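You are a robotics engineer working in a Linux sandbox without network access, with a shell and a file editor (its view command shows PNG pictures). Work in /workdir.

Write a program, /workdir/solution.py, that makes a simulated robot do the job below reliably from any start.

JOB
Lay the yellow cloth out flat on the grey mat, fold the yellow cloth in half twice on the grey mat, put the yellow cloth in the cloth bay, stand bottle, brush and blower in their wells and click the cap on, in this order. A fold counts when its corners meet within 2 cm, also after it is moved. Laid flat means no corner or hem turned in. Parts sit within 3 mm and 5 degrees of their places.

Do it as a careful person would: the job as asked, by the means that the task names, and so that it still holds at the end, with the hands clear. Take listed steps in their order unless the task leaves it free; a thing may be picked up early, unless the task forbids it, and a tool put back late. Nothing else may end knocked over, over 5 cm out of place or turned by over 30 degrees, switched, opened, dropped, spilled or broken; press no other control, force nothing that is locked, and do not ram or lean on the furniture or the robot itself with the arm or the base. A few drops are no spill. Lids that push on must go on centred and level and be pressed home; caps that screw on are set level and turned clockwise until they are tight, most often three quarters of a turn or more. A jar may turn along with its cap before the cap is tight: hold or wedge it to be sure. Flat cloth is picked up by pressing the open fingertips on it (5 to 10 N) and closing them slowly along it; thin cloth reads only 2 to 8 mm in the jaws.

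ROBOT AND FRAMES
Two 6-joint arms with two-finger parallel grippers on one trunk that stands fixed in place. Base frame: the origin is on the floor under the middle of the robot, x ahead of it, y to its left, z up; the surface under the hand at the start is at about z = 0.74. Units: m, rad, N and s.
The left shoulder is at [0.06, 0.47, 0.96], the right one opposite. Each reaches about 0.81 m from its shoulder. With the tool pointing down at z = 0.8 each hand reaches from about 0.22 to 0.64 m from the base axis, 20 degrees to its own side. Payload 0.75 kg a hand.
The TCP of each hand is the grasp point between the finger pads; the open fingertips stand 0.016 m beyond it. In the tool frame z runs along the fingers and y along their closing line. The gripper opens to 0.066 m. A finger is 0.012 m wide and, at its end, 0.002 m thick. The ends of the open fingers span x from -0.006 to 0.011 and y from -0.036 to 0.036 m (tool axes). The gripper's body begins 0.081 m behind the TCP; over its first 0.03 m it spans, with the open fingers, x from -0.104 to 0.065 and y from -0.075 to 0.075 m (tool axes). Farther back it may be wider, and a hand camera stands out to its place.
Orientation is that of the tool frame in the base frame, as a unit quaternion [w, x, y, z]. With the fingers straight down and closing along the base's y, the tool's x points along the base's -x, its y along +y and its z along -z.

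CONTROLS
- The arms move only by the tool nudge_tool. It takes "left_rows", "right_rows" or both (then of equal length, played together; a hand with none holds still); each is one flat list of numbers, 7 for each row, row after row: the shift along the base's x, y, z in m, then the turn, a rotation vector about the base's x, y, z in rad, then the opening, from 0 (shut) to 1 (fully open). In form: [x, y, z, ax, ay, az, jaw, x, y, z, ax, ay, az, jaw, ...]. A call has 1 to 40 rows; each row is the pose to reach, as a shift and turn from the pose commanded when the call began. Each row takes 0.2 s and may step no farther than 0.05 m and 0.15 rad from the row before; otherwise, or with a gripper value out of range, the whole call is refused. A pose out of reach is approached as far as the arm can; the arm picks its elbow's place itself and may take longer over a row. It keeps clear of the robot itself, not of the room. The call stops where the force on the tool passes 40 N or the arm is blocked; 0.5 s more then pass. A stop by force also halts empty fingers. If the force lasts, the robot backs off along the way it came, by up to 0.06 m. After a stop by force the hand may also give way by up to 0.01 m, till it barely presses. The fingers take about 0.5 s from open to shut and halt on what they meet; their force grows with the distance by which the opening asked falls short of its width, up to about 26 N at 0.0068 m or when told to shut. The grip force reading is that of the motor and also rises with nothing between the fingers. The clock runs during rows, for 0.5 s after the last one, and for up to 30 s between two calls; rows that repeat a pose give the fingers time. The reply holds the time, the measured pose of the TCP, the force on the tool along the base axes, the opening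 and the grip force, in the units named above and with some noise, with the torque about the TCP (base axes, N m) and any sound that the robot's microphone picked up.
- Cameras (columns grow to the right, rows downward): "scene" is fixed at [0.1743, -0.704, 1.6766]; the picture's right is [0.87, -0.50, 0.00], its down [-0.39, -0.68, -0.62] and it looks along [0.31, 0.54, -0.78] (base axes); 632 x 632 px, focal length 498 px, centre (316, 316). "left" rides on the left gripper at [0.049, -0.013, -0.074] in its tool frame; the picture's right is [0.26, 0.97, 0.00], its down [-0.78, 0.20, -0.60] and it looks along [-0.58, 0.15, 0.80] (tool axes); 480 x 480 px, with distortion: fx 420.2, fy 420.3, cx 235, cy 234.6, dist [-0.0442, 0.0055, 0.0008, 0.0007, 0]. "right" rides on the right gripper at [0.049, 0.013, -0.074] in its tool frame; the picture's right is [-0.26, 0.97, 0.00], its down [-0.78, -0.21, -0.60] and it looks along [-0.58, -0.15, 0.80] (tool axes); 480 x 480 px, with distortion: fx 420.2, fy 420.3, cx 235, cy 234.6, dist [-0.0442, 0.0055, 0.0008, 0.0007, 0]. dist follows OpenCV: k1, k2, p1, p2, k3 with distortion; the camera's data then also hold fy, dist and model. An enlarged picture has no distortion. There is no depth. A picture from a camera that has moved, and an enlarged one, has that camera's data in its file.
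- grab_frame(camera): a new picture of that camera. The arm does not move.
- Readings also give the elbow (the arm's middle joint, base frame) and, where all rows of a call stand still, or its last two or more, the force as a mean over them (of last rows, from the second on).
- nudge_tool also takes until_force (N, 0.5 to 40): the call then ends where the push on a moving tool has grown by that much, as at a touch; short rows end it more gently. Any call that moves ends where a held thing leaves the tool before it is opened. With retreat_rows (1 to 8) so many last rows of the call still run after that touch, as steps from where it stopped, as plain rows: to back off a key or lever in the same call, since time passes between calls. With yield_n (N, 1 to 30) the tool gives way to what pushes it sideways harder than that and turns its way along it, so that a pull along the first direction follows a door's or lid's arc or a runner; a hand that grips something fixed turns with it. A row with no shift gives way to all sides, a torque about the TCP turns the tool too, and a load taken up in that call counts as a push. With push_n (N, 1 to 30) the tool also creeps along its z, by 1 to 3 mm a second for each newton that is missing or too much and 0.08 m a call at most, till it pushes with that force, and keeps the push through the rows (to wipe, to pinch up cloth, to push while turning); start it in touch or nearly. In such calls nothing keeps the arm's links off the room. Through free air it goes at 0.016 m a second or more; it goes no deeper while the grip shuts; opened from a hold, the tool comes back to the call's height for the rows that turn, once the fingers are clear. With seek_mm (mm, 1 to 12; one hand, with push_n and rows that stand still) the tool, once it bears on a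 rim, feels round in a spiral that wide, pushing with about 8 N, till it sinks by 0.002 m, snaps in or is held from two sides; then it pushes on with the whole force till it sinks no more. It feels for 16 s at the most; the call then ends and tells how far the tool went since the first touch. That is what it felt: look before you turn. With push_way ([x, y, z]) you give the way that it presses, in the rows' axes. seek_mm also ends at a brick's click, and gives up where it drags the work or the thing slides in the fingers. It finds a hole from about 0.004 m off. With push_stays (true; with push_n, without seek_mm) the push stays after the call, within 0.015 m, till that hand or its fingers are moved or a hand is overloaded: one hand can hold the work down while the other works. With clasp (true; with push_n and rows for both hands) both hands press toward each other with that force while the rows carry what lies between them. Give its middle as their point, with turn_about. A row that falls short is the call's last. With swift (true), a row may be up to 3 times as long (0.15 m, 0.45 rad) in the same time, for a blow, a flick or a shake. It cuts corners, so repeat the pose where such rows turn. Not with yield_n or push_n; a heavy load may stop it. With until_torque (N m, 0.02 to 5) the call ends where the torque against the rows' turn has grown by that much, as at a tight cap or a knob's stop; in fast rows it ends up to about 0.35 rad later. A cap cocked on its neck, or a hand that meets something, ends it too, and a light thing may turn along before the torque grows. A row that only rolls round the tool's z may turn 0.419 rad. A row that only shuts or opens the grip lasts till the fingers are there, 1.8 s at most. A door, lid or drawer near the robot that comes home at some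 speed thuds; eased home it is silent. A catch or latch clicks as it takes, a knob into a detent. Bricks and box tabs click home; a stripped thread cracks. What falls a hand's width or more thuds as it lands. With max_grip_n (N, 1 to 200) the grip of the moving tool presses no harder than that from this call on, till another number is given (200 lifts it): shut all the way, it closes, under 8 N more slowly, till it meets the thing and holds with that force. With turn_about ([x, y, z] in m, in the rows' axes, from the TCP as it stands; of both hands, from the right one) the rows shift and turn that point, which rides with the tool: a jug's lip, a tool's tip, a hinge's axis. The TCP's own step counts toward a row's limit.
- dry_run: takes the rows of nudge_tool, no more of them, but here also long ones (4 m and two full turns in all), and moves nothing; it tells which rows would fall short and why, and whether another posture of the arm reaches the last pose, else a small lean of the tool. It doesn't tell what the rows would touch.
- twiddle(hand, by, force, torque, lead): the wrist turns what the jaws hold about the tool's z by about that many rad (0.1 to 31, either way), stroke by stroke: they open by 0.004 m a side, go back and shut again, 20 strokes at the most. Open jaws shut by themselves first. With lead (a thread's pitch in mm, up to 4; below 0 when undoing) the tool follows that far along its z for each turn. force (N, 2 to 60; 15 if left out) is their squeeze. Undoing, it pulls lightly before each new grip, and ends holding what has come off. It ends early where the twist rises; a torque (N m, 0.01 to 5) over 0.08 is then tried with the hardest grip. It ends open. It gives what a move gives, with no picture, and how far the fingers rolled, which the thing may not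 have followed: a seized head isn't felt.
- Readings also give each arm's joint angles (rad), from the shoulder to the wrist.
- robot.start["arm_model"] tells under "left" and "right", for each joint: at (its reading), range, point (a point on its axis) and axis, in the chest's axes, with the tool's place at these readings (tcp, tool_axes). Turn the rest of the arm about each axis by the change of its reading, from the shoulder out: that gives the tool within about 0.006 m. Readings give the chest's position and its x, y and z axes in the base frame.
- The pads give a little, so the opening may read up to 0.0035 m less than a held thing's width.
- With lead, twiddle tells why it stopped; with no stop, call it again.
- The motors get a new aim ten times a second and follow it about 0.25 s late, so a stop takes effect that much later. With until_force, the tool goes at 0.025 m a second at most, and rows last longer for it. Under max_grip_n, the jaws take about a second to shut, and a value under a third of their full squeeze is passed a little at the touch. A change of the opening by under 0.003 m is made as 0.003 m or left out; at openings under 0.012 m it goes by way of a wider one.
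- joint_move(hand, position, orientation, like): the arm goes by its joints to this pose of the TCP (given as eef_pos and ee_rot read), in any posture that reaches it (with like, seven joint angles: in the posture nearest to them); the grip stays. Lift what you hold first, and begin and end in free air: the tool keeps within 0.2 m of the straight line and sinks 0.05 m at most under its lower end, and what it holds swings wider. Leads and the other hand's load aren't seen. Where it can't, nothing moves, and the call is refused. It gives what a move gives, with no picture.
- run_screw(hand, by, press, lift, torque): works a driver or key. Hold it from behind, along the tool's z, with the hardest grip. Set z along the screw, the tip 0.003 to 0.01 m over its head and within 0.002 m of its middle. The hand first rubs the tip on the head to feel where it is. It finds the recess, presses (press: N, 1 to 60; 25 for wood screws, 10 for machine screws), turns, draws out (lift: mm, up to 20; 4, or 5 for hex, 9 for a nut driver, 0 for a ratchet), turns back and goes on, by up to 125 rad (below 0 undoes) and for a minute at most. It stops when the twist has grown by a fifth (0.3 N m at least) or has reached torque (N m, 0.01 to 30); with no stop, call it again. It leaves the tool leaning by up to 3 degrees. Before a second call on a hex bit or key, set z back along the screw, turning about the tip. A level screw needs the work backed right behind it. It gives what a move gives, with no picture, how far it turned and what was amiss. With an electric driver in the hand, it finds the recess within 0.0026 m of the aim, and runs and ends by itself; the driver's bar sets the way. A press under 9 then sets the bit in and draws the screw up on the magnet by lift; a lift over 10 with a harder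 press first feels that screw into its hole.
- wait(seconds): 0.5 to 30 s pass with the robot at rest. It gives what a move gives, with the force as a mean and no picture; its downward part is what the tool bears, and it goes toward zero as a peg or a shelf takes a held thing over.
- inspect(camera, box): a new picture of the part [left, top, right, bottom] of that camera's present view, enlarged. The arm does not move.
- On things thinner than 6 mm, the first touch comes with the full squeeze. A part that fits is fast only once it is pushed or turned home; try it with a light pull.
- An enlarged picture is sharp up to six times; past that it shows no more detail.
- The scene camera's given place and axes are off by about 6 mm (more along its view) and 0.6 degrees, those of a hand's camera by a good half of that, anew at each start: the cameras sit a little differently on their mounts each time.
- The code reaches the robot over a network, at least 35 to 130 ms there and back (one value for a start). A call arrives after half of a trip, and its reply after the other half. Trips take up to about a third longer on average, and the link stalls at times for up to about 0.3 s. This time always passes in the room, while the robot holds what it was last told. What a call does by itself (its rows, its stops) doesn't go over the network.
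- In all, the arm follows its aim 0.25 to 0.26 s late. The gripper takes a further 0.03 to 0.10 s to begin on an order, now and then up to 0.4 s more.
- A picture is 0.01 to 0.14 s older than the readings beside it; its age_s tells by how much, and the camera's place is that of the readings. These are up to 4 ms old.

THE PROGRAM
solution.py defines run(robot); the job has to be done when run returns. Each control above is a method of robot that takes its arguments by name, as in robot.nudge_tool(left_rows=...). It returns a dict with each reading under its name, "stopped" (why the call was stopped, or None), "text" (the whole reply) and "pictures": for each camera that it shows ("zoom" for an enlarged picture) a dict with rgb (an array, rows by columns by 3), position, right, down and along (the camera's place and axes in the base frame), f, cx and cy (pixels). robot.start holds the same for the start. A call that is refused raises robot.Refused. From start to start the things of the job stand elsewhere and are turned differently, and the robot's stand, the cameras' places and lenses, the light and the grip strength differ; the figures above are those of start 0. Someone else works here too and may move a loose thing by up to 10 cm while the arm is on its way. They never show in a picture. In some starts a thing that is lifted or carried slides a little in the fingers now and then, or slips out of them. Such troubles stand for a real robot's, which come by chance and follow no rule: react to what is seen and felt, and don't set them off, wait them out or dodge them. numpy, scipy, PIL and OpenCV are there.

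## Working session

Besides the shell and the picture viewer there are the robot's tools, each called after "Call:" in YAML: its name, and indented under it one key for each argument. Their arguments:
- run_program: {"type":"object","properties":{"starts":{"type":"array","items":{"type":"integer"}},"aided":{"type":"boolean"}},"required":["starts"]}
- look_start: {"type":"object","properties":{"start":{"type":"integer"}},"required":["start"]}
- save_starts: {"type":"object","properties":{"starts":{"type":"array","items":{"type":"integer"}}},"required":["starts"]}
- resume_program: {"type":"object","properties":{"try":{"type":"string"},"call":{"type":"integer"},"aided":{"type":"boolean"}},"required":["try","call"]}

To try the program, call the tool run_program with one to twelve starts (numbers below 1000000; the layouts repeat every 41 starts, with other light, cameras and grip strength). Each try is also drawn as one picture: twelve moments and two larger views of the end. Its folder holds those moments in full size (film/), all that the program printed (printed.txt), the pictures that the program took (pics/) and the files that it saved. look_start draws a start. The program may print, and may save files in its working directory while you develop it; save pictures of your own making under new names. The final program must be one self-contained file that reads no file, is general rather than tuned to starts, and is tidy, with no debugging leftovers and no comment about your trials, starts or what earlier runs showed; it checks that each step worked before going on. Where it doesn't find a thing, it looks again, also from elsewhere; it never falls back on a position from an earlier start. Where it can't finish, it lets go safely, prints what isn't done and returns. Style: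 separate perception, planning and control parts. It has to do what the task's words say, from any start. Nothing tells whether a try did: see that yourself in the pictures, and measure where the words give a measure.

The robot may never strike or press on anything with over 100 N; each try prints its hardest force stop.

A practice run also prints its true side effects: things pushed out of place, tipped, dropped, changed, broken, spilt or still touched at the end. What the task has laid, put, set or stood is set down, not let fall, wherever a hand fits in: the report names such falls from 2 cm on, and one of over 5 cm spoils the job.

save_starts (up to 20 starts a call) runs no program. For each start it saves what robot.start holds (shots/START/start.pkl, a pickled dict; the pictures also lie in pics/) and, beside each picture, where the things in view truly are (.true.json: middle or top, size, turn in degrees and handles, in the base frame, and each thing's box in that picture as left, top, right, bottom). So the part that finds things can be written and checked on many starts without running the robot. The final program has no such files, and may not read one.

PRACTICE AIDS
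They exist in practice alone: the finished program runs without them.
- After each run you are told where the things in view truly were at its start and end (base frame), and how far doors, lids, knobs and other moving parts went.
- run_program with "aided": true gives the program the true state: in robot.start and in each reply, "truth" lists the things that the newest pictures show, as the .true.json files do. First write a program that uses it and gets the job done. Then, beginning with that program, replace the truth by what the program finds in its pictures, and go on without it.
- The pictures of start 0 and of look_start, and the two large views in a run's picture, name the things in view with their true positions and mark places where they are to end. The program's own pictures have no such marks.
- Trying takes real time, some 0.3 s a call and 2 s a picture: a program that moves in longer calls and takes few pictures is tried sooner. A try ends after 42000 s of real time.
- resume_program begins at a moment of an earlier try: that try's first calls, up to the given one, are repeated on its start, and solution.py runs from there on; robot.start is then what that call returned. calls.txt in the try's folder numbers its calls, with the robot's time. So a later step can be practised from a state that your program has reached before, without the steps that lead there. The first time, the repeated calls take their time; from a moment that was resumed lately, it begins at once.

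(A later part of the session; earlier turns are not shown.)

View /tmp/a.png

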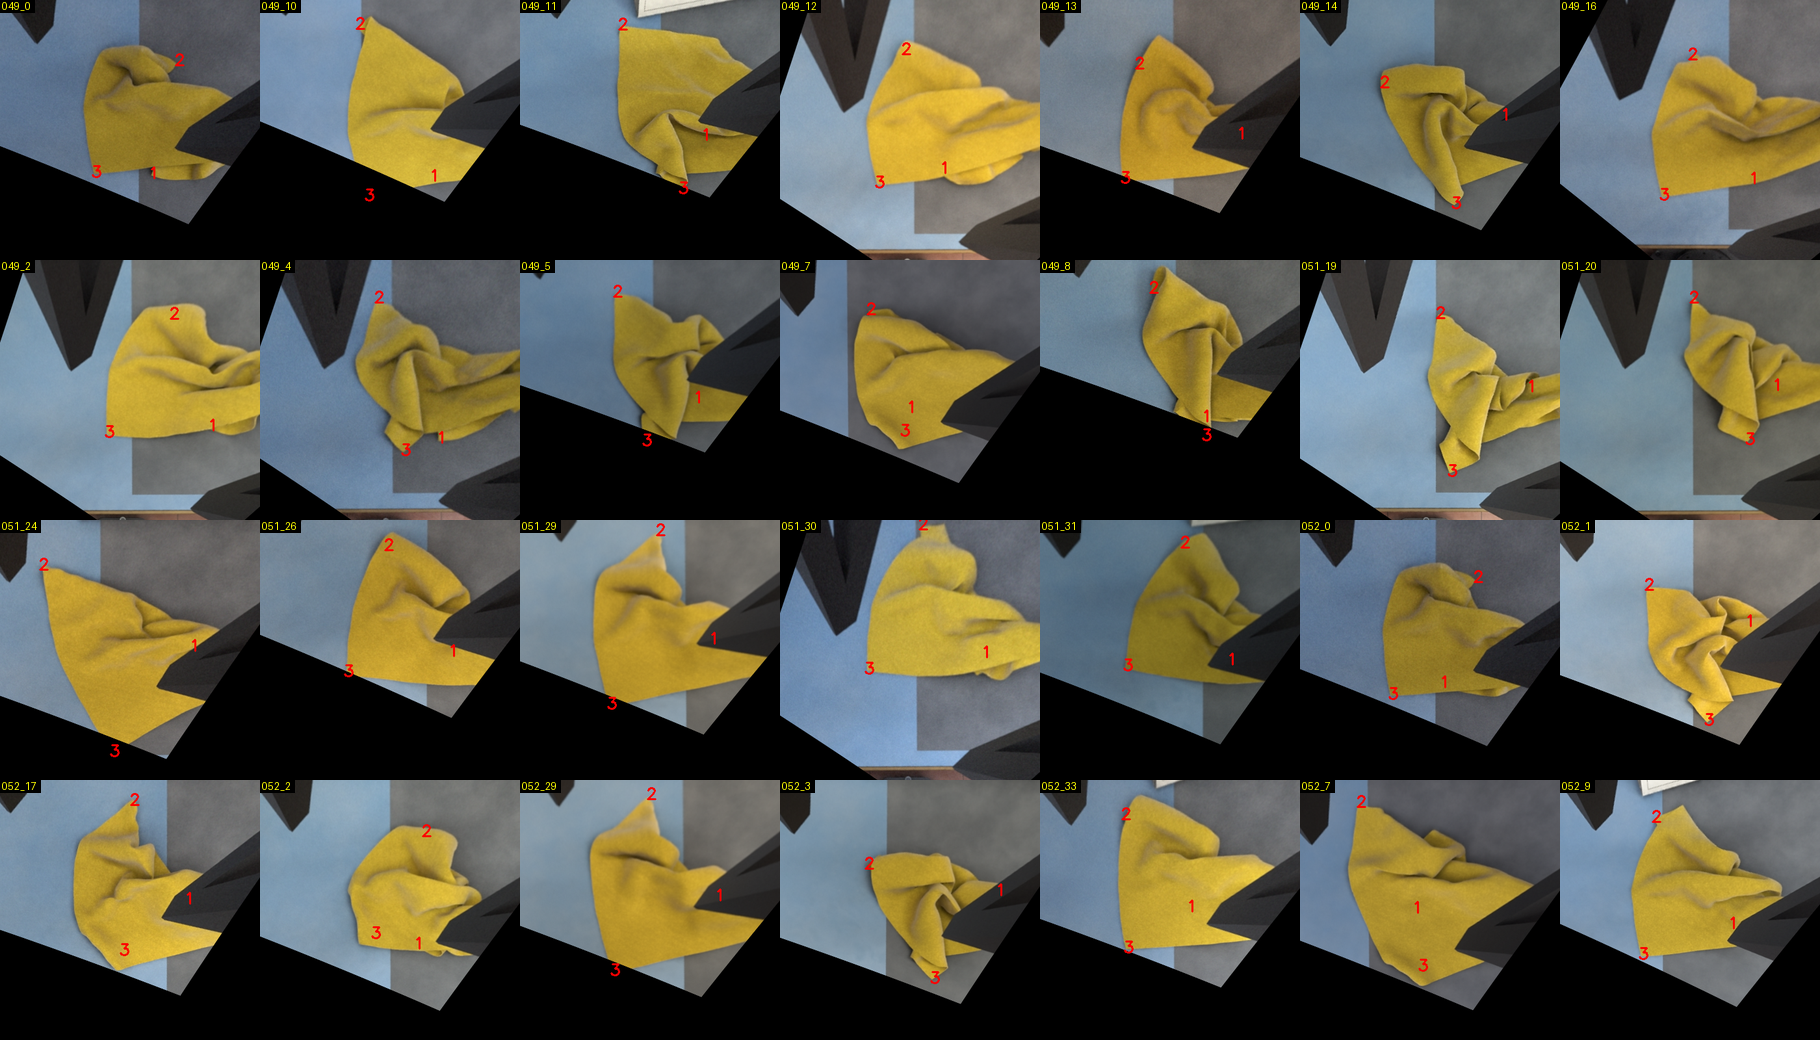

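```bash
cd /workdir; wc -l src/*.py; cat src/q_job.py; cat queue/all.py; cat dev/jobs.py
```

```text
    57 src/a_head.py
   180 src/b_kin.py
   458 src/c_calib.py
   207 src/d_cloth.py
   353 src/e_parts.py
   155 src/k_plan.py
   396 src/l_plan_cloth.py
   111 src/l_plan_parts.py
   224 src/m_control.py
   525 src/n_cloth.py
   273 src/o_parts.py
    49 src/p_survey.py
    95 src/q_job.py
  3083 total
# ======================================================================================================
# The job
# ======================================================================================================
class Job:
    """The steps in their order. Each begins with a look at what the one before has left."""
    CLOTH_TIME = 1500  # s; after that the cloth is given up
    REFOLD_TIME = 1000  # s; after that a doubtful fold is let stand

    def __init__(self, robot):
        self.rig = Rig(robot)
        self.cloth = self.parts = None
        self.stage = 0  # of the cloth: 0 not folded, 1 folded once, 2 folded twice, 3 brought to the bay
        self.doubts = []
        self.undone = ["lay the cloth flat, fold it twice and put it in the bay"] + [
            f"stand the {name} in its well" for name in WELLS] + ["click the cap on"]

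    def check_fold(self, outline, deep, what):
        """Fails unless the cloth has the outline of an even fold; late in the job, a fair one will do."""
        excess = Sheet(outline).excess(deep, STRIP_WIDTH)
        if excess > (0.018 if self.rig.clock < self.REFOLD_TIME else 0.06):
            self.stage = 0
            raise Failed(f"{what} is uneven")
        self.doubts += [f"{what} may be uneven"] * bool(excess > 0.018)

    def advance_cloth(self):
        """The cloth's next step. Gives whether it is seen folded in the bay."""
        cloth, room = self.cloth, self.rig.room
        if self.stage == 0:
            self.doubts = []
            cloth.fold_first(cloth.spread(self.CLOTH_TIME))
        elif self.stage == 1:
            outline = cloth.outline(distance=0.38)
            self.check_fold(outline, CLOTH_SIDE - 0.003, "the first fold")
            cloth.fold_second(outline)
        elif self.stage == 2:
            self.parts.find_case()
            outline = cloth.outline(distance=0.3)
            self.check_fold(outline, STRIP_WIDTH + 0.002, "the second fold")
            cloth.stow(outline)
        else:
            self.parts.find_case()
            outline = cloth.outline(["right"], 0.3, BAY_FLOOR + 0.004)
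            reach = np.abs(room.case.inv()(outline.points[outline.known])[:, :2]).max()
            if reach < BAY_HALF + 0.006 and Sheet(outline).excess(STRIP_WIDTH + 0.002, STRIP_WIDTH) < 0.04:
                return True
            self.stage = 0
            cloth.take_back(outline)
            raise Failed("it did not lie well in the bay")
        self.stage += 1
        return False

    def pack_cloth(self):
        """A step that fails is tried again; cloth that is not as that step needs it is spread anew."""
        failures = 0
        while True:
            try:
                if self.advance_cloth():
                    break
                failures = 0
            except Failed as trouble:
                print("the cloth:", trouble)
                self.cloth.put_down()
                failures += 1
                if self.rig.clock > self.CLOTH_TIME or failures > 8:
                    raise
                self.stage = self.stage if failures < 4 else 0
        self.rig.room.bay_filled = True

    def do(self):
        self.parts = PartWork(self.rig, survey(self.rig))
        self.cloth = ClothWork(self.rig)
        self.parts.clear_the_way()
        self.pack_cloth()
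        self.undone.pop(0)
        for name in PROFILES:
            self.parts.seat(name)
            self.undone.pop(0)

    def stand_clear(self):
        """Set down what is still held, and take the hands away."""
        for step in ([self.cloth.put_down, lambda: self.rig.rest(*HANDS)] if self.cloth else []):
            try:
                step()
            except (Failed, self.rig.robot.Refused) as trouble:
                print("standing clear:", trouble)


def run(robot):
    job = Job(robot)
    try:
        job.do()
    except (Failed, robot.Refused) as trouble:
        print("Stopped:", trouble)
    job.stand_clear()
    print("; ".join(["Not done: " + ", ".join(job.undone) if job.undone else "Done"] + job.doubts))
S=[0,1,2,3,7,9,16,17,22,27,29,33]; k=S.index(seed) if seed in S else 1
begin(860)
w.pin=k%2==0; w.low=[.035,.02][k//2%2]
full()
class TimeUp(BaseException): pass
def setup():
    global w
    robot.rig=rig; watch_parts(d)
    w=d.work=ClothWork(rig); watch_cloth(d)
    w.beyond=.001; w.wider=0.; w.high=.014; w.taut=.002; w.low=.035; w.pin=True; w.v={}
    def after(q,r,a): d.p('   true corners',[tuple(r3(np.array(corner_truth(q,p)))) for p in (0,16,32,48)])
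    d.wrap(Square,'faults',after)
    def ears(w,r,q):
        d.events.append(dict(kind='ears',n=d.n,rim=q.rim,lack=q.lack,C=d.cloth()[0],angles=w.angles))
        d.p('   ears',r,[' '.join('%s%s'%(c[0],'-' if a is None else round(np.degrees(a))) for p,c,a in w.angles if p==k) for k in (0,16,32,48)])
    d.wrap(ClothWork,'turned_in',ears)
    d.wrap(Outline,'overlap',lambda o,r,e:d.p('overlap %.2f'%r,o.found and o.known.sum()))
    def spread0(w,*a): d.stage='spread'; d.t_spread=d.clock
    d.wrap(ClothWork,'spread',lambda w,o,*a:d.P('FLAT after %d'%(d.clock-d.t_spread),d.cloth()[1],*true_shape(d.cloth()[0]),d.n),spread0)
    def f1(w,o): d.stage='f1'; d.C0=d.cloth()[0]
    def f1b(w,r,o): K=d.cloth()[0]; o=np.argsort(K[:,0]); d.far,d.near=[p[np.argsort(d.C0[p,0])] for p in (o[2:],o[:2])]
    d.wrap(ClothWork,'fold_first',f1b,f1)
    def f2(w,o): d.stage='f2'; d.sh=sh=Sheet(o); d.K0=d.cloth()[0]; d.R=np.array([sh.ahead,sh.across,UP]).T
    d.wrap(ClothWork,'fold_second',lambda w,r,o:d.P('f2',{a:r3(b) if not isinstance(b,bool) else b for a,b in w.v.items()}),f2)
    def show(what):
        K=d.cloth()[0]; m=K[d.far].mean(0)*[1,1,0]+[0,0,TABLE]; d.p(what,'far',r3((K[d.far]-m)@d.R),'near',r3((K[d.near]-m)@d.R),'near-tip',r3((K[d.near]-rig.tip('left'))@d.R),[rig.opening[h] for h in HANDS])
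    def late(w,r,*a):
        rig.look('right'); show('late'); d.p('far end moved',r3((at_height((d.cloth()[0]-d.K0)[d.far].mean(0),0)+w.v['back']*d.sh.ahead)@d.R),'seen',r3(r))
    d.wrap(ClothWork,'creep',late)
    def down(w,*a): [rig.look(h) for h in HANDS]; d.zoom(rig.tip('left')-.06*AHEAD-.06*LEFTWARD,.17); show('down')
    d.wrap(ClothWork,'let_out',lambda w,r,*a:(rig.look('left'),show('out')),down)
    d.wrap(ClothWork,'slip_out',lambda w,r,h,*a:(rig.look(h),show(h+' out')),lambda w,h,*a:h=='left' and (rig.look('left'),show('pinned')))
    def clamped(w,r,strip):
        rig.look('left'); K=d.cloth()[0]; d.p('clamped: near-seen',r3((K[d.near]-r[1])@d.R),'moved',r3((K-d.K0)[d.near]@d.R),'near-tip',r3((K[d.near]-rig.tip('left'))@d.R),rig.opening['left'])
    d.wrap(ClothWork,'clamp_corner',clamped)
    def check(job,o,deep,what):
        sh=Sheet(o); K=d.cloth()[0]; R=np.array([sh.ahead,sh.across,UP]).T; info=('sheet',r3(sh.sides),r3(sh.ragged),'excess',r3(sh.excess(deep,STRIP_WIDTH)),d.n)
        d.events.append(dict(kind='fold',stage=job.stage,n=d.n,points=o.points,known=o.known,C=K,far=d.far,near=d.near))
        if job.stage==1: d.P('F1 far/near',*[r3((K[p[1]]-K[p[0]])@R) for p in (d.far,d.near)],*info)
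        else:
            d.P('F2 max',max(misses(K)),'near-far',r3((K[d.near].mean(0)-K[d.far].mean(0))@R),*info); d.zoom(o.centre,.13)
            for v in w.views: rig.magnify(v,sh.corners[2])
    d.wrap(Job,'check_fold',None,check)
    def st(w,o): d.stage='st'; d.K0=d.cloth()[0]
    d.wrap(ClothWork,'stow',None,st)
    d.wrap(ClothWork,'clamp_square',lambda w,r,sq:(rig.look('right'),d.p('clamped square',rig.opening['right'],'moved',r3((d.cloth()[0]-d.K0)[np.r_[d.far,d.near]]))))
    def bay(w,o,hands=HANDS,distance=.46,z=0):
        if z>BAY_FLOOR:
            K=d.cloth()[0]; P=rig.room.case.inv()(o.points[o.known])[:,:2]; d.P('BAY max',max(misses(K)),r3(rig.room.case.inv()(K).mean(0)),'outline',r3(P.min(0)),r3(P.max(0)),'excess',r3(Sheet(o).excess(.155,.153)),d.n)
    d.wrap(ClothWork,'outline',bay)
    d.wrap(ClothWork,'put_down',None,lambda w:d.p('FAILED',d.stage,sys.exc_info()[1],sys.exc_info()[2] and [x.name for x in traceback.extract_tb(sys.exc_info()[2])[1:] if 'devrun' not in x.filename][-4:]))
    def seat(pw,n): d.stage='parts'
    d.wrap(PartWork,'seat',None,seat)
def corner_truth(q,place):
    C=d.cloth()[0]; c=C[norm(C-q.rim[place]).argmin()]; return c[2]-TABLE,norm((c-q.rim[place])[:2])
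def begin(limit):
    global pw,job
    def watch(rig,*a,**k):
        if d.clock>limit: raise TimeUp
    d.wrap(Rig,'send',None,watch)
    dev_start(d,rig,False); setup(); job=Job(robot); job.rig=rig
    job.parts=pw=PartWork(rig,d.views); job.cloth=w
def full():
    try:
        try:
            os.environ.get('MOCK') or pw.clear_the_way(); d.p('cleared')
            job.pack_cloth()
            for n in PROFILES: pw.seat(n)
            d.P('DONE',job.doubts)
        except Failed as e: d.P('STOPPED',e)
        job.stand_clear()
    except TimeUp: d.P('TIME UP',d.stage)
```

```bash
cd /workdir; cat src/n_cloth.py
```

```text
# ======================================================================================================
# Control: the cloth
# ======================================================================================================
class ClothWork:
    """Spreads, folds and stows the cloth."""

    def __init__(self, rig):
        self.rig, self.room, self.calibration = rig, rig.room, rig.calibration
        self.middle = self.calibration.mat([0.0, 0.3, TABLE])  # where the cloth is looked for first
        self.worn, self.opposite = [], False  # where corners were last let go, and whether they were opposite ones
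        self.turned = False  # whether the last lay turned the cloth over, which leaves the held hem folded on top
        self.missed = LEVEL  # where a close look last failed to show a tip
        self.views = []  # each hand's last picture for an outline
        self.held = {}  # by hand: the bearing that the held tip points to, from the bearing that the hand faces

    # ------------------------------------------------------------------------------------------ looking
    def outline(self, hands=HANDS, distance=0.46, z=TABLE + 0.002):
        """The cloth's outline, from as many pictures as it takes to see all round it."""
        rig, views = self.rig, []
        elsewhere = [self.calibration.mat([x, y, TABLE]) for x, y in ((0, 0), (0, 0.35), (0, -0.3), (0, 0.6), (0.25, 0.35))]
        targets = {hand: self.middle - 0.03 * unit(at_height(self.middle - SHOULDER[hand], 0)) for hand in hands}
        for tries in range(8):
            views += rig.sight(targets, distance, swing=0.4 * (tries % 3 - 1) * (tries > 1))
            outline = Outline(views, self.calibration, z)
            if not outline.found and not elsewhere:
                break
            wanted = [elsewhere.pop(0)] if not outline.found else [
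                gap for gap in outline.gaps() if all(norm(gap - rig.tip(hand)) > 0.12 for hand in self.held)]
            if outline.found:
                self.middle, self.views = outline.centre, list({view.camera: view for view in views}.values())
                if not wanted or tries >= 3:
                    return outline
            targets = {min(hands, key=lambda hand: norm(point - SHOULDER[hand])): point for point in wanted[::-1]}
        raise Failed("the cloth is not to be seen")

    def close_look(self, *hands, z=TABLE + 0.004):
        return Outline([self.rig.look(hand) for hand in hands], self.calibration, z)

    def turned_in(self, square):
        """The places of the corners that an enlarged picture shows cut short."""
        rig, places, self.angles = self.rig, set(), []
        for view, place in product(self.views + [rig.look("scene")], (0, 16, 32, 48)):
            corner = square.rim[place]
            if square.lack[place] < 0.02 and top_view(view, circle(*corner[:2], 0.012, TABLE, 6), self.calibration.arm)[1].all():
                angle = Outline([rig.magnify(view, corner)], self.calibration, detail=corner).bluntness(corner)
                self.angles.append((place, view.camera, angle))
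                if angle is not None and angle > 2.1:
                    places.add(place)
        return sorted(places)

    # ------------------------------------------------------------------------------------------ holding
    def holds(self):
        return {hand: Hold.of(hand, self.rig.tool(hand)) for hand in self.held}

    def grips(self, hand):
        return self.rig.opening[hand] > 0.0006

    def approach(self, holds, jaws=None):
        """Bring the hands over their holds, open unless `jaws` says otherwise; an idle hand gets out of the way."""
        goals = {hand: self.rig.arm(hand).joints(hover_over(hold)) for hand, hold in holds.items()}
        goals.update({hand: resting_joints(self.room, hand) for hand in HANDS if hand not in holds and hand not in self.held})
        self.rig.travel(goals, hold=1, jaws=jaws or {hand: 1.0 for hand in holds})

    def touch(self, holds, jaws, push):
        """From the hover, set the fingertips down and press."""
        rig = self.rig
        rig.glide({hand: [hold.pose.shifted(0.016 * UP)] for hand, hold in holds.items()}, 0.08, jaws=jaws)
        rig.settle({hand: hold.pose.shifted(0.013 * UP) for hand, hold in holds.items()}, 0.002, 2)
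        rig.glide({hand: [hold.pose.shifted(0.002 * UP)] for hand, hold in holds.items()}, 0.05)
        rig.grip(jaws, 3, push_n=push, push_way=[0, 0, -1])

    def pinch(self, holds, jaws, push=6.0, rows=4):
        """Press the fingertips down and close them over so many rows."""
        rig = self.rig
        self.touch(holds, jaws, push)
        for _ in range(2):
            closing = {hand: [(1e-4 * (k % 2) * UP, LEVEL, max(0, rig.jaw[hand] * (1 - (k + 1) / rows))) for k in range(rows + 2)]
                       for hand in holds}
            if not rig.send(closing):
                break
        self.held.update({hand: 0.0 for hand in holds})

    def slide_jaws(self, stays, jaw, rows, still=1, rise=0.0, lean=0.0, **options):
        """Open or shut the jaws while one finger keeps its place: the one on the side `stays`, by hand.

        Meanwhile that finger rises by `rise`, and the hand leans towards it by `lean`."""
        rig, tracks, jaws = self.rig, {}, {}
        times = np.minimum(1, np.arange(1, rows + still + 1) / rows)
        for hand, way in stays.items():
            start, first = Hold.of(hand, rig.tool(hand)), max(rig.jaw[hand], rig.opening[hand] / JAW_SPAN)
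            side = np.sign(start.pose.r[:, 1] @ way)
            pivot = start.tip + side * max(first * JAW_SPAN, 0.003) / 2 * start.pose.r[:, 1]
            tracks[hand], jaws[hand] = [], first + times * (jaw - first)
            for t, opening in zip(times, jaws[hand] * JAW_SPAN):
                hold = start.at(start.tip, start.lean + lean * t ** 2 * way)
                hold = hold.at(pivot + t ** 2 * rise * UP - side * max(opening, 0.003) / 2 * hold.pose.r[:, 1])
                tracks[hand].append(rig.arm(hand).joints(hold.pose, rig.joints[hand]))
            if any(q is None for q in tracks[hand]):
                raise Failed("the cloth is out of reach")
        rig.play({hand: np.array(track) for hand, track in tracks.items()}, jaws, **options)

    def pinch_tips(self, tips, turn=0.0):
        """Pinch tips of the cloth, after a close look at each; a pinch that comes up empty is tried wider."""
        rig = self.rig
        joints = rig.joints if self.held else None
        plans = {hand: plan_tip_pinch(self.room, hand, tip, turn, joints) for hand, tip in tips.items()}
        if None in plans.values():
            raise Failed("a corner is out of reach")
        holds = {hand: plan[0] for hand, plan in plans.items()}
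        self.approach(holds)
        for hand, tip in tips.items():
            close = Outline([rig.look(hand)], self.calibration)
            near = [other for other in (close.tips if close.found else []) if norm(other.point - tip.point) < 0.025]
            if near:
                shift = min(near, key=lambda other: norm(other.point - tip.point) - 0.01 * other.score).point - tip.point
                moved = holds[hand].at(holds[hand].tip + shift)
                holds[hand] = moved if rig.arm(hand).joints(moved.pose) is not None else holds[hand]
            elif (not close.found or norm(close.points - tip.point).min() > 0.035) and norm(tip.point - self.missed) > 0.02:
                self.missed = tip.point
                raise Failed("the corner is no longer there")
        self.pinch(holds, {hand: tip.opening / JAW_SPAN for hand, tip in tips.items()})
        again = {hand: hold.at(hold.tip - 0.011 * tips[hand].out) for hand, hold in holds.items() if not self.grips(hand)}
        if again:
            rig.withdraw(again, 0.02)
            self.pinch(again, {hand: tips[hand].opening / JAW_SPAN + 0.12 for hand in again}, 8.0)
        if not all(self.grips(hand) for hand in holds):
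            raise Failed("a pinch came up empty")
        self.held.update({hand: bearing(tip.out) - holds[hand].facing for hand, tip in tips.items()})

    def carry(self, stages, speed=0.14):
        """Move the holding hands through stages; fails if the cloth leaves one of them."""
        rig = self.rig
        poses = plan_carry(self.room, rig.joints, stages)
        for _ in range(3):
            stopped = rig.glide(poses, speed)
            if not all(self.grips(hand) for hand in poses):
                raise Failed("the cloth slipped out")
            if not stopped:
                return
            reached = np.sum([[rig.tool(hand).gap(pose)[0] for pose in way] for hand, way in poses.items()], 0).argmin()
            poses = {hand: way[min(reached + 1, len(way) - 1):] for hand, way in poses.items()}
        raise Failed("the hands were stopped: " + stopped)

    def lay(self, ends, way, length, travel, trail, fullness=1.6, speed=0.11):
        """Lift the cloth clear, and lay it along `way` until the hands are at `ends`."""
        for less in np.arange(0, 0.12, 0.015):
            stages = lay_stages(ends, way, length, travel - less, trail, fullness)
            if can_hold(self.room, stages[0]):
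                break
        rising = blend(self.holds(), stages[0], 0.15)
        self.carry([{hand: hold.at(at_height(hold.tip, stages[0][hand].tip[2])) for hand, hold in rising.items()}, stages[0]])
        self.rig.wait(0.8)
        self.carry(stages[1:], speed)

    def release(self, jaw, away=None):
        """Open the holding hands, each moving `away` meanwhile, and draw them back along their fingers."""
        rig, hands = self.rig, list(self.held)
        self.held = {}
        if away:
            rig.shift({hand: [away[hand]] for hand in hands}, 0.03, {hand: jaw for hand in hands})
        else:
            rig.grip({hand: jaw for hand in hands}, 2)
        rig.withdraw(hands)

    def put_down(self):
        """After a failure: lower what is still held to the table, and let go."""
        empty = {hand: self.held.pop(hand) for hand in list(self.held) if not self.grips(hand)}
        if empty:
            self.rig.grip({hand: 0.5 for hand in empty})
            self.rig.withdraw(empty)
        if len(self.held) == 1:
            self.rig.rest(*(hand for hand in HANDS if hand not in self.held))
        holds = self.holds()
        if holds:
            middle = np.mean([hold.tip for hold in holds.values()], 0)
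            height = middle[2] - TABLE
            goal = np.array([self.calibration.mat.p[0] - 0.08, 0.0 if len(holds) == 2 else -0.1 * SIDE[next(iter(holds))], 0.0])
            shift = at_height(goal - middle, 0) * min(1.0, height / 0.1) if height > 0.03 else LEVEL
            self.carry([{hand: hold.at(at_height(hold.tip + shift, TABLE + 0.012)) for hand, hold in holds.items()}])
            self.worn = [self.rig.tip(hand) for hand in holds]
            self.release(0.6)

    # ---------------------------------------------------------------------------------------- spreading
    def span(self):
        return norm(self.rig.tip("left") - self.rig.tip("right"))

    def corner_holds(self, middle, way, span, height):
        """Holds for two corners that lead the cloth along `way`, each hand turned as its corner would have it."""
        holds = {}
        for hand, hold in self.holds().items():
            tip = at_height(middle - SIDE[hand] * span / 2 * LEFTWARD, TABLE + height)
            facing = hold.facing + wrap(bearing(way - SIDE[hand] * LEFTWARD) - hold.facing - self.held[hand])
            home = bearing(tip - SHOULDER[hand])
            holds[hand] = Hold(tip, np.clip(facing, home - 2.2, home + 2.2))
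        return holds

    def take_from_heap(self, outline):
        """Draw the likeliest corner out to the right, and take the end of the hem that trails from it as well."""
        rig, mat = self.rig, self.calibration.mat
        options = [(tip.score * freshness(tip, self.worn) * np.exp(-0.3 * plan[1]) * (1.3 if hand == "right" else 1), hand, tip)
                   for tip in outline.tips for hand in HANDS for plan in [plan_tip_pinch(self.room, hand, tip)] if plan]
        if not options:
            raise Failed("no corner of the cloth is in reach")
        _, hand, tip = max(options, key=lambda option: option[0])
        self.pinch_tips({hand: tip})
        place = np.array([mat.p[0] - 0.07, -0.03, TABLE])
        if hand == "left":
            self.drag("left", place + 0.012 * UP, 0.1)
            self.release(0.6)
            self.middle = place + 0.12 * LEFTWARD
            self.pinch_tips({"right": self.outline(["left"], 0.4).tip_near(place - 0.02 * LEFTWARD)})
        for hang in (True,) if self.worn else (False, True):
            self.drag("right", place - (0.17 if hang else 0.07) * LEFTWARD + 0.07 * UP, 0.07, 0.5 * LEFTWARD, hang)
            self.middle = at_height(rig.tip("right") + 0.17 * LEFTWARD, TABLE)
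            outline = self.outline(["left"], 0.42)
            tip = second_corner(self.room, outline, rig.tip("right"), rig.joints, hang)
            if tip is not None:
                self.pinch_tips({"left": tip})
                return outline
        raise Failed("no second corner is in reach")

    def drag(self, hand, goal, lift, lean=LEVEL, hang=False):
        """Lift a held tip and draw it to the goal, where it points to the right. With `hang`, the cloth first hangs from it."""
        hold = self.holds()[hand]
        home = bearing(goal - SHOULDER[hand])
        end = Hold(goal, np.clip(hold.facing + wrap(-np.pi / 2 - hold.facing - self.held[hand]), home - 1.9, home + 1.9), lean)
        if hang:
            self.lay({hand: end}, -LEFTWARD, 0.29, 0.36, 0.0, speed=0.16)
        else:
            ways = [hold.towards(end, t) for t in (0.25, 0.7)]
            self.carry([{hand: way.at(at_height(way.tip, TABLE + lift))} for way in ways] + [{hand: end}])

    def stretch(self, middle, way):
        """Draw the two held corners apart until the cloth between them is taut. Gives their distance."""
        self.carry([self.corner_holds(middle, way, max(0.2, min(self.span(), 0.27)), 0.1)])
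        for _ in range(10):
            before = self.span()
            self.rig.grip({"left": 0.0}, 10, push_n=3, push_way=[0, 1, 0])
            if not all(self.grips(hand) for hand in HANDS):
                raise Failed("the cloth slipped out")
            if self.span() < before + 0.006 or self.span() > 0.35:
                break
        return self.span()

    def spread_once(self, outline, square):
        """Take two corners, let the cloth hang from them, and lay it down again, with each face up in turn.

        What is turned under comes on top when the cloth is turned over, and there it unrolls as it trails."""
        if square is not None:
            candidates = side_candidates(outline, square, self.worn, self.turned)
        elif outline.area > 0.42 * CLOTH_SIDE ** 2 and Sheet(outline).sides.min() < 0.18 and Sheet(outline).ragged < 0.02:
            candidates = []  # it lies doubled, and would stay so between two hands
< truncated lines 253-286 >
...down and slide them along."""
        rig = self.rig
        firsts, shut = {hand: first for hand, (first, _) in strokes.items()}, {hand: 0.0 for hand in strokes}
        self.approach(firsts, shut)
        self.touch(firsts, shut, 5.0)
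        for _ in range(3):
            rig.glide({hand: [last.at(at_height(last.tip, rig.tip(hand)[2])).pose] for hand, (_, last) in strokes.items()},
                      0.05, push_n=5.0, push_way=[0, 0, -1])
            if all(norm((rig.tip(hand) - last.tip)[:2]) < 0.002 for hand, (_, last) in strokes.items()):
                break
        rig.glide({hand: [rig.tool(hand).shifted(0.015 * UP), hover_over(last)] for hand, (_, last) in strokes.items()}, 0.1)

    def draw(self, outline, square, middle):
        """Draw the cloth over the mat. That pulls out its pleats, and unrolls what is turned under at its trailing end."""
        self.stroke(plan_drag(self.room, outline, square, middle))
        self.worn, self.middle = [point + middle - square.pose.p for point in self.worn], middle

    def unskew(self, outline, square, skew):
        self.stroke(plan_unskew(self.room, outline, square, skew))

    def on_mat(self, points):
        return np.abs(self.calibration.mat.inv()(points)[:, :2]).max() < MAT_HALF + 0.003

    def spread(self, deadline):
        """Lay the cloth and tidy it, again and again, until it is flat on the mat. Gives its outline."""
        draws, unskews, way, laid_skew = 0, 0, 1, None
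        while self.rig.clock < deadline:
            outline = self.outline()
            trusted = -unit(np.mean(self.worn, 0) - outline.centre) if self.worn and not draws else way * AHEAD
            square = Square(outline, trusted) if outline.area > 0.62 * CLOTH_SIDE ** 2 else None
            square = square if square is not None and square.support > 0.3 else None
            faults = square.faults(0.008 + 0.0007 * draws) if square else []
            if square and square.support > 0.6:
                ears = self.turned_in(square)
                faults += ears if draws < 3 else []
            try:
                if (square is None or self.turned or square.support < 0.42 or square.lack.max() > (0.07, 0.05, 0.035, 0.02, 0)[min(draws, 4)] and faults):
                    draws, unskews, way, laid_skew = 0, 0, 1, None
                    self.spread_once(outline, square)
                    continue
                laid_skew = square.skew if laid_skew is None else laid_skew
                excess = square.skew + np.clip(0.8 * laid_skew, -0.0175, 0.0175)  # some of the skew comes back in folding
                if faults or (not draws and square.lack.max() > 0.006) or (draws < 6 and not self.on_mat(outline.points)):
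                    worst = square.rim[max(faults, key=lambda place: square.lack[place])] if faults and draws else LEVEL
                    goals = {way: draw_goal(self.room, square, way, 0.01 + 2 * square.lack.max()) for way in (1, -1)}
                    way = 1 if worst[0] < square.pose.p[0] else -1
                    way = way if way * (goals[way] - square.pose.p)[0] > 0.012 else -way
                    draws += 1
                    self.draw(outline, square, goals[way])
                elif abs(excess) > 0.016 and unskews < 2:
                    unskews += 1
                    self.unskew(outline, square, excess + 0.019 * np.sign(excess))
                else:
                    return outline
            except Failed as trouble:
                print("spreading:", trouble)
                self.put_down()
        raise Failed("the cloth does not lie flat")

    # ------------------------------------------------------------------------------------------ folding
    def fold_first(self, outline):
        """Pinch the cloth at the middles of its left and right edges, lift it, turn it, and lay both halves down together.

        The strip then points at the robot, with its fold on the right."""
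        sheet = Sheet(outline)
        near_right, far_right, far_left, near_left = sheet.corners
        edges = {"left": (near_left + far_left) / 2, "right": (near_right + far_right) / 2}
        points = {hand: edge + SIDE[hand] * 0.011 * sheet.across for hand, edge in edges.items()}
        holds = plan_fold_pinches(self.room, points, np.pi / 2)
        self.approach(holds)
        if self.close_look(*HANDS).overlap(outline) < 0.4:
            raise Failed("the cloth is no longer there")
        self.pinch(holds, {hand: 0.55 for hand in HANDS})
        self.rig.shift({hand: [0.012 * UP] for hand in HANDS}, 0.02)
        if not all(self.grips(hand) for hand in holds):
            raise Failed("a pinch came up empty")
        crease, turn = strip_place(self.room), wrap(np.pi - bearing(points["left"] - points["right"]))
        ends = {hand: Hold(crease + SIDE[hand] * self.span() / 2 * AHEAD + 0.008 * UP, hold.facing + turn) for hand, hold in holds.items()}
        self.lay(ends, -LEFTWARD, 0.142, 0.175, 0.45, 1.8)
        self.release(0.2, {hand: -0.004 * LEFTWARD for hand in HANDS})
        self.middle = crease + 0.065 * LEFTWARD

    def scoop(self, hand, scoop, skim):
        """From the hover, feel for the mat, skim over it in under the edge, and shut the upper finger on the cloth."""
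        rig, floor = self.rig, 0.0
        rig.glide({hand: [scoop.pose(-0.016, 0.012)]}, 0.08)
        for _ in range(2):
            aim = floor - 0.003
            rig.glide({hand: [scoop.pose(-0.016, aim)]}, 0.04)
            floor = rig.tip(hand)[2] - scoop.pose(0, 0)(TIP)[2]
            if floor > aim + 0.0015:
                break
        for depth in (-0.013, scoop.depth / 2, scoop.depth):
            rig.glide({hand: [scoop.pose(depth, floor + skim + 0.25 * max(0, depth - 0.008))]}, 0.03)
        self.slide_jaws({hand: -scoop.inward}, 0.0, 4, still=2, rise=0.003)
        self.held[hand] = 0.0

    def clamp_corner(self, strip):
        """Clamp both layers of the strip's open near corner with the left hand. Gives the scoop, and where the corner is.

        They lie too flat for that, so the right hand first gathers them into an arch."""
        rig, way, across, corner = self.rig, strip.ahead, strip.across, strip.corners[3]
        spare = np.clip(2 * (strip.sides[3] - STRIP_WIDTH), 0, 0.012)  # how far one layer may lie short of the other
        for look in (True, False):
            scoop = plan_scoop(self.room, "left", corner + 0.029 * way, -across, way, 0.03 + spare, 0.013 + spare)
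            helper = Hold(scoop.edge - (0.027 + scoop.depth) * across, bearing(across), 0.45 * across)
            if look:
                rig.travel({"left": rig.arm("left").joints(scoop.hover), "right": rig.arm("right").joints(hover_over(helper))},
                           hold=1, jaws={"left": scoop.opening / JAW_SPAN, "right": 1.0})
                corner = self.close_look("right").corner(corner, -way, across)
                if corner is None:
                    raise Failed("the cloth is no longer there")
        self.touch({"right": helper}, {"right": 0.76}, 6.0)
        rig.grip({"right": 0.545}, 3)
        self.scoop("left", scoop, 0.001)
        rig.shift({"right": [0.006 * UP]}, 0.03)
        rig.grip({"right": 1.0})
        rig.withdraw(["right"])
        if not self.grips("left"):
            raise Failed("a clamp came up empty")
        seen = self.close_look("right", z=TABLE + 0.006).corner(corner, -way, across)
        self.v = dict(first=corner - strip.corners[3], second=LEVEL if seen is None else seen - corner)
        return scoop, corner if seen is None else seen

    def fold_second(self, outline):
        """Turn the strip's near end over on to its far end, with a clamp on each side."""
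        rig, strip = self.rig, Sheet(outline)
        way, across = strip.ahead, strip.across
        goal = outline.corner(strip.corners[2], way, across)
        goal = strip.corners[2] if goal is None else goal
        left, corner = self.clamp_corner(strip)
        tail = at_height(corner - rig.tip("left"), 0)
        right = Scoop(strip.corners[0] + 0.024 * way, across, way, 0.036, 0.03, slant=0.0)
        self.pinch_edge("right", right.edge, across, right.opening / JAW_SPAN)
        if not self.grips("right"):
            raise Failed("a pinch came up empty")
        apart = (rig.tip("left") - rig.tip("right")) @ across
        rig.glide({"left": [rig.tool("left").shifted(0.008 * UP + 0.004 * across)],
                   "right": [plan_lean_over(self.room, "right", rig.tip("right") + 0.012 * UP - self.taut * across, right)]}, 0.06)
        far = at_height(goal + (tail @ way + self.beyond) * way - (tail @ across - self.wider) * across, TABLE + self.high)
        line = rig.tip("right") - rig.tip("left")
        for back in np.arange(0, 0.04, 0.012):
            tips = {"left": far - back * way}
            tips["right"] = at_height(tips["left"] + (line @ across + 0.002) * across - (line @ way) * way, TABLE + 0.022)
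            joints = {hand: rig.arm(hand).joints(rig.tool(hand).shifted(-back * way), rig.joints[hand]) for hand in HANDS}
            flips = {hand: joints[hand] is not None and plan_flip(self.room, hand, joints[hand], tips[hand], scoop)
                     for hand, scoop in zip(HANDS, (left, right))}
            if all(flips.values()):
                break
        else:
            raise Failed("the strip's far end is out of reach")
        self.v.update(back=back, tail=tail @ np.column_stack([way, across]), apart=apart, goal=goal - strip.corners[2])
        if back:
            rig.shift({hand: [-back * way] for hand in HANDS}, 0.05)
        rig.glide({hand: poses[:13] for hand, poses in flips.items()}, 0.1)
        moved = self.creep(outline, goal - 0.055 * across, way, back) * way
        rig.glide({hand: [pose.shifted(moved) for pose in poses[13:]] for hand, poses in flips.items()}, 0.06)
        rig.settle({hand: poses[-1].shifted(moved) for hand, poses in flips.items()}, 0.0015, 2)
        self.let_out(left, right)
        self.middle = strip.centre + CLOTH_SIDE / 4 * way

    def creep(self, outline, point, way, back):
        """How far the edge at a point has crept along `way` since the outline was seen, but for being drawn back."""
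        offsets = outline.offset(point, way, 0.035), self.close_look("left").offset(point - (back + 0.008) * way, way, 0.035)
        return -0.008 + (0 if None in offsets else offsets[1] - offsets[0])

    def let_out(self, left, right):
        """Let the folded side go first, and hold the upper half down with that hand while the corners are let go."""
        rig = self.rig
        self.slip_out("right", right, 0.022)
        poses = self.pin and plan_side_pin(self.room, rig.joints, at_height(rig.tip("left") + 0.05 * left.inward - 0.015 * left.way, TABLE))
        if poses:
            rig.glide({"right": poses}, 0.08, jaws={"right": 0.0})
        self.v.update(pin=bool(poses))
        self.slip_out("left", left, 0.004)
        rig.shift({hand: [0.028 * UP + share * left.inward for share in (0, -0.01, -0.02)] for hand in HANDS}, 0.06)
        rig.withdraw(HANDS, 0.03)

    def slip_out(self, hand, scoop, rise):
        """Open a clamp a little, and draw it out sideways."""
        del self.held[hand]
        self.slide_jaws({hand: -scoop.inward}, 0.25, 3)
        self.rig.shift({hand: [rise * UP - (scoop.depth + 0.016) * unit(at_height(self.rig.tool(hand).r[:, 2], 0))]}, 0.04)

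    def pinch_edge(self, hand, edge, inward, jaw):
        """Press one fingertip on the cloth and keep it there, while the other pushes the edge against it."""
        self.approach({hand: plan_edge_pinch(self.room, hand, edge, inward, jaw * JAW_SPAN)})
        offset = self.close_look(hand, z=TABLE + 0.008).offset(edge, -inward, 0.012)
        if offset is None:
            raise Failed("the cloth is no longer there")
        self.touch({hand: plan_edge_pinch(self.room, hand, edge - offset * inward, inward, jaw * JAW_SPAN)}, {hand: jaw}, 7.0)
        self.slide_jaws({hand: inward}, 0.0, 7, still=2, lean=0.2)
        self.held[hand] = 0.0

    # ------------------------------------------------------------------------------------------ stowing
    def clamp_square(self, square):
        """Clamp all layers of the folded cloth at its right edge, while the left hand holds it down if it can."""
        rig, edge = self.rig, (square.corners[0] + square.corners[1]) / 2
        scoop = plan_scoop(self.room, "right", edge, square.across, square.ahead, 0.048, 0.026)
        points = [edge + across * square.across - back * square.ahead for back in (0, 0.025, 0.05) for across in (0.11, 0.13)]
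        pin = plan_pin(self.room, "left", points, -0.3 * square.across)
        aside = rig.arm("left").joints(hover_over(pin)) if pin else resting_joints(self.room, "left")
        rig.travel({"right": rig.arm("right").joints(scoop.hover), "left": aside}, hold=1, jaws={"right": scoop.opening / JAW_SPAN, "left": 0.0})
        if self.close_look("right").offset(edge, -square.across, 0.04) is None:
            raise Failed("the cloth is no longer there")
        if pin:
            self.touch({"left": pin}, {"left": 0.0}, 5.0)
        self.scoop("right", scoop, 0.001)
        if pin:
            rig.withdraw(["left"], 0.08)
        if not self.grips("right"):
            raise Failed("a clamp came up empty")

    def stow(self, outline):
        """Take the folded cloth by its right edge, and draw it over the case's wall into the bay."""
        case, square = self.room.case, Sheet(outline)
        self.clamp_square(square)
        hold = self.holds()["right"]
        end = Hold(case.p, hold.facing + wrap(bearing(case.r[:, 1]) - bearing(square.across)))
        top, last = CASE_TOP + self.low, -0.054
        way = ((0.15, top, 0.7), (0.06, top, 0.7), (0.01, CASE_TOP + 0.03, 0.6), (last + 0.015, CASE_TOP + 0.005, 0.5), (last, BAY_FLOOR + 0.012, 0.4))
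        self.carry([{"right": hold.at(hold.tip - 0.03 * square.across + 0.02 * UP)}]
                   + [{"right": end.at(case([0, y, z]), lean * case.r[:, 1])} for y, z, lean in way], 0.08)
        self.release(0.35, {"right": -0.006 * case.r[:, 1] + 0.004 * UP})
        self.middle = case([0, 0, TABLE])

    def take_back(self, outline):
        """Lift cloth that has come to lie badly on the case, and lay it on the mat."""
        case = self.room.case
        point = case(at_height(np.clip(case.inv()(outline.centre), -0.06, 0.06), BAY_FLOOR + 0.002))
        plan = plan_pinch(self.room, "right", point, 0.0, 1.6)
        if plan is None:
            raise Failed("the cloth is out of reach")
        self.approach({"right": plan[0]})
        self.pinch({"right": plan[0]}, {"right": 0.7})
        if not self.grips("right"):
            raise Failed("a pinch came up empty")
        self.drag("right", cloth_place(self.room, -1) + 0.012 * UP - 0.06 * LEFTWARD, 0.0, hang=True)
        self.release(0.6)
        self.middle = cloth_place(self.room, -1)
```

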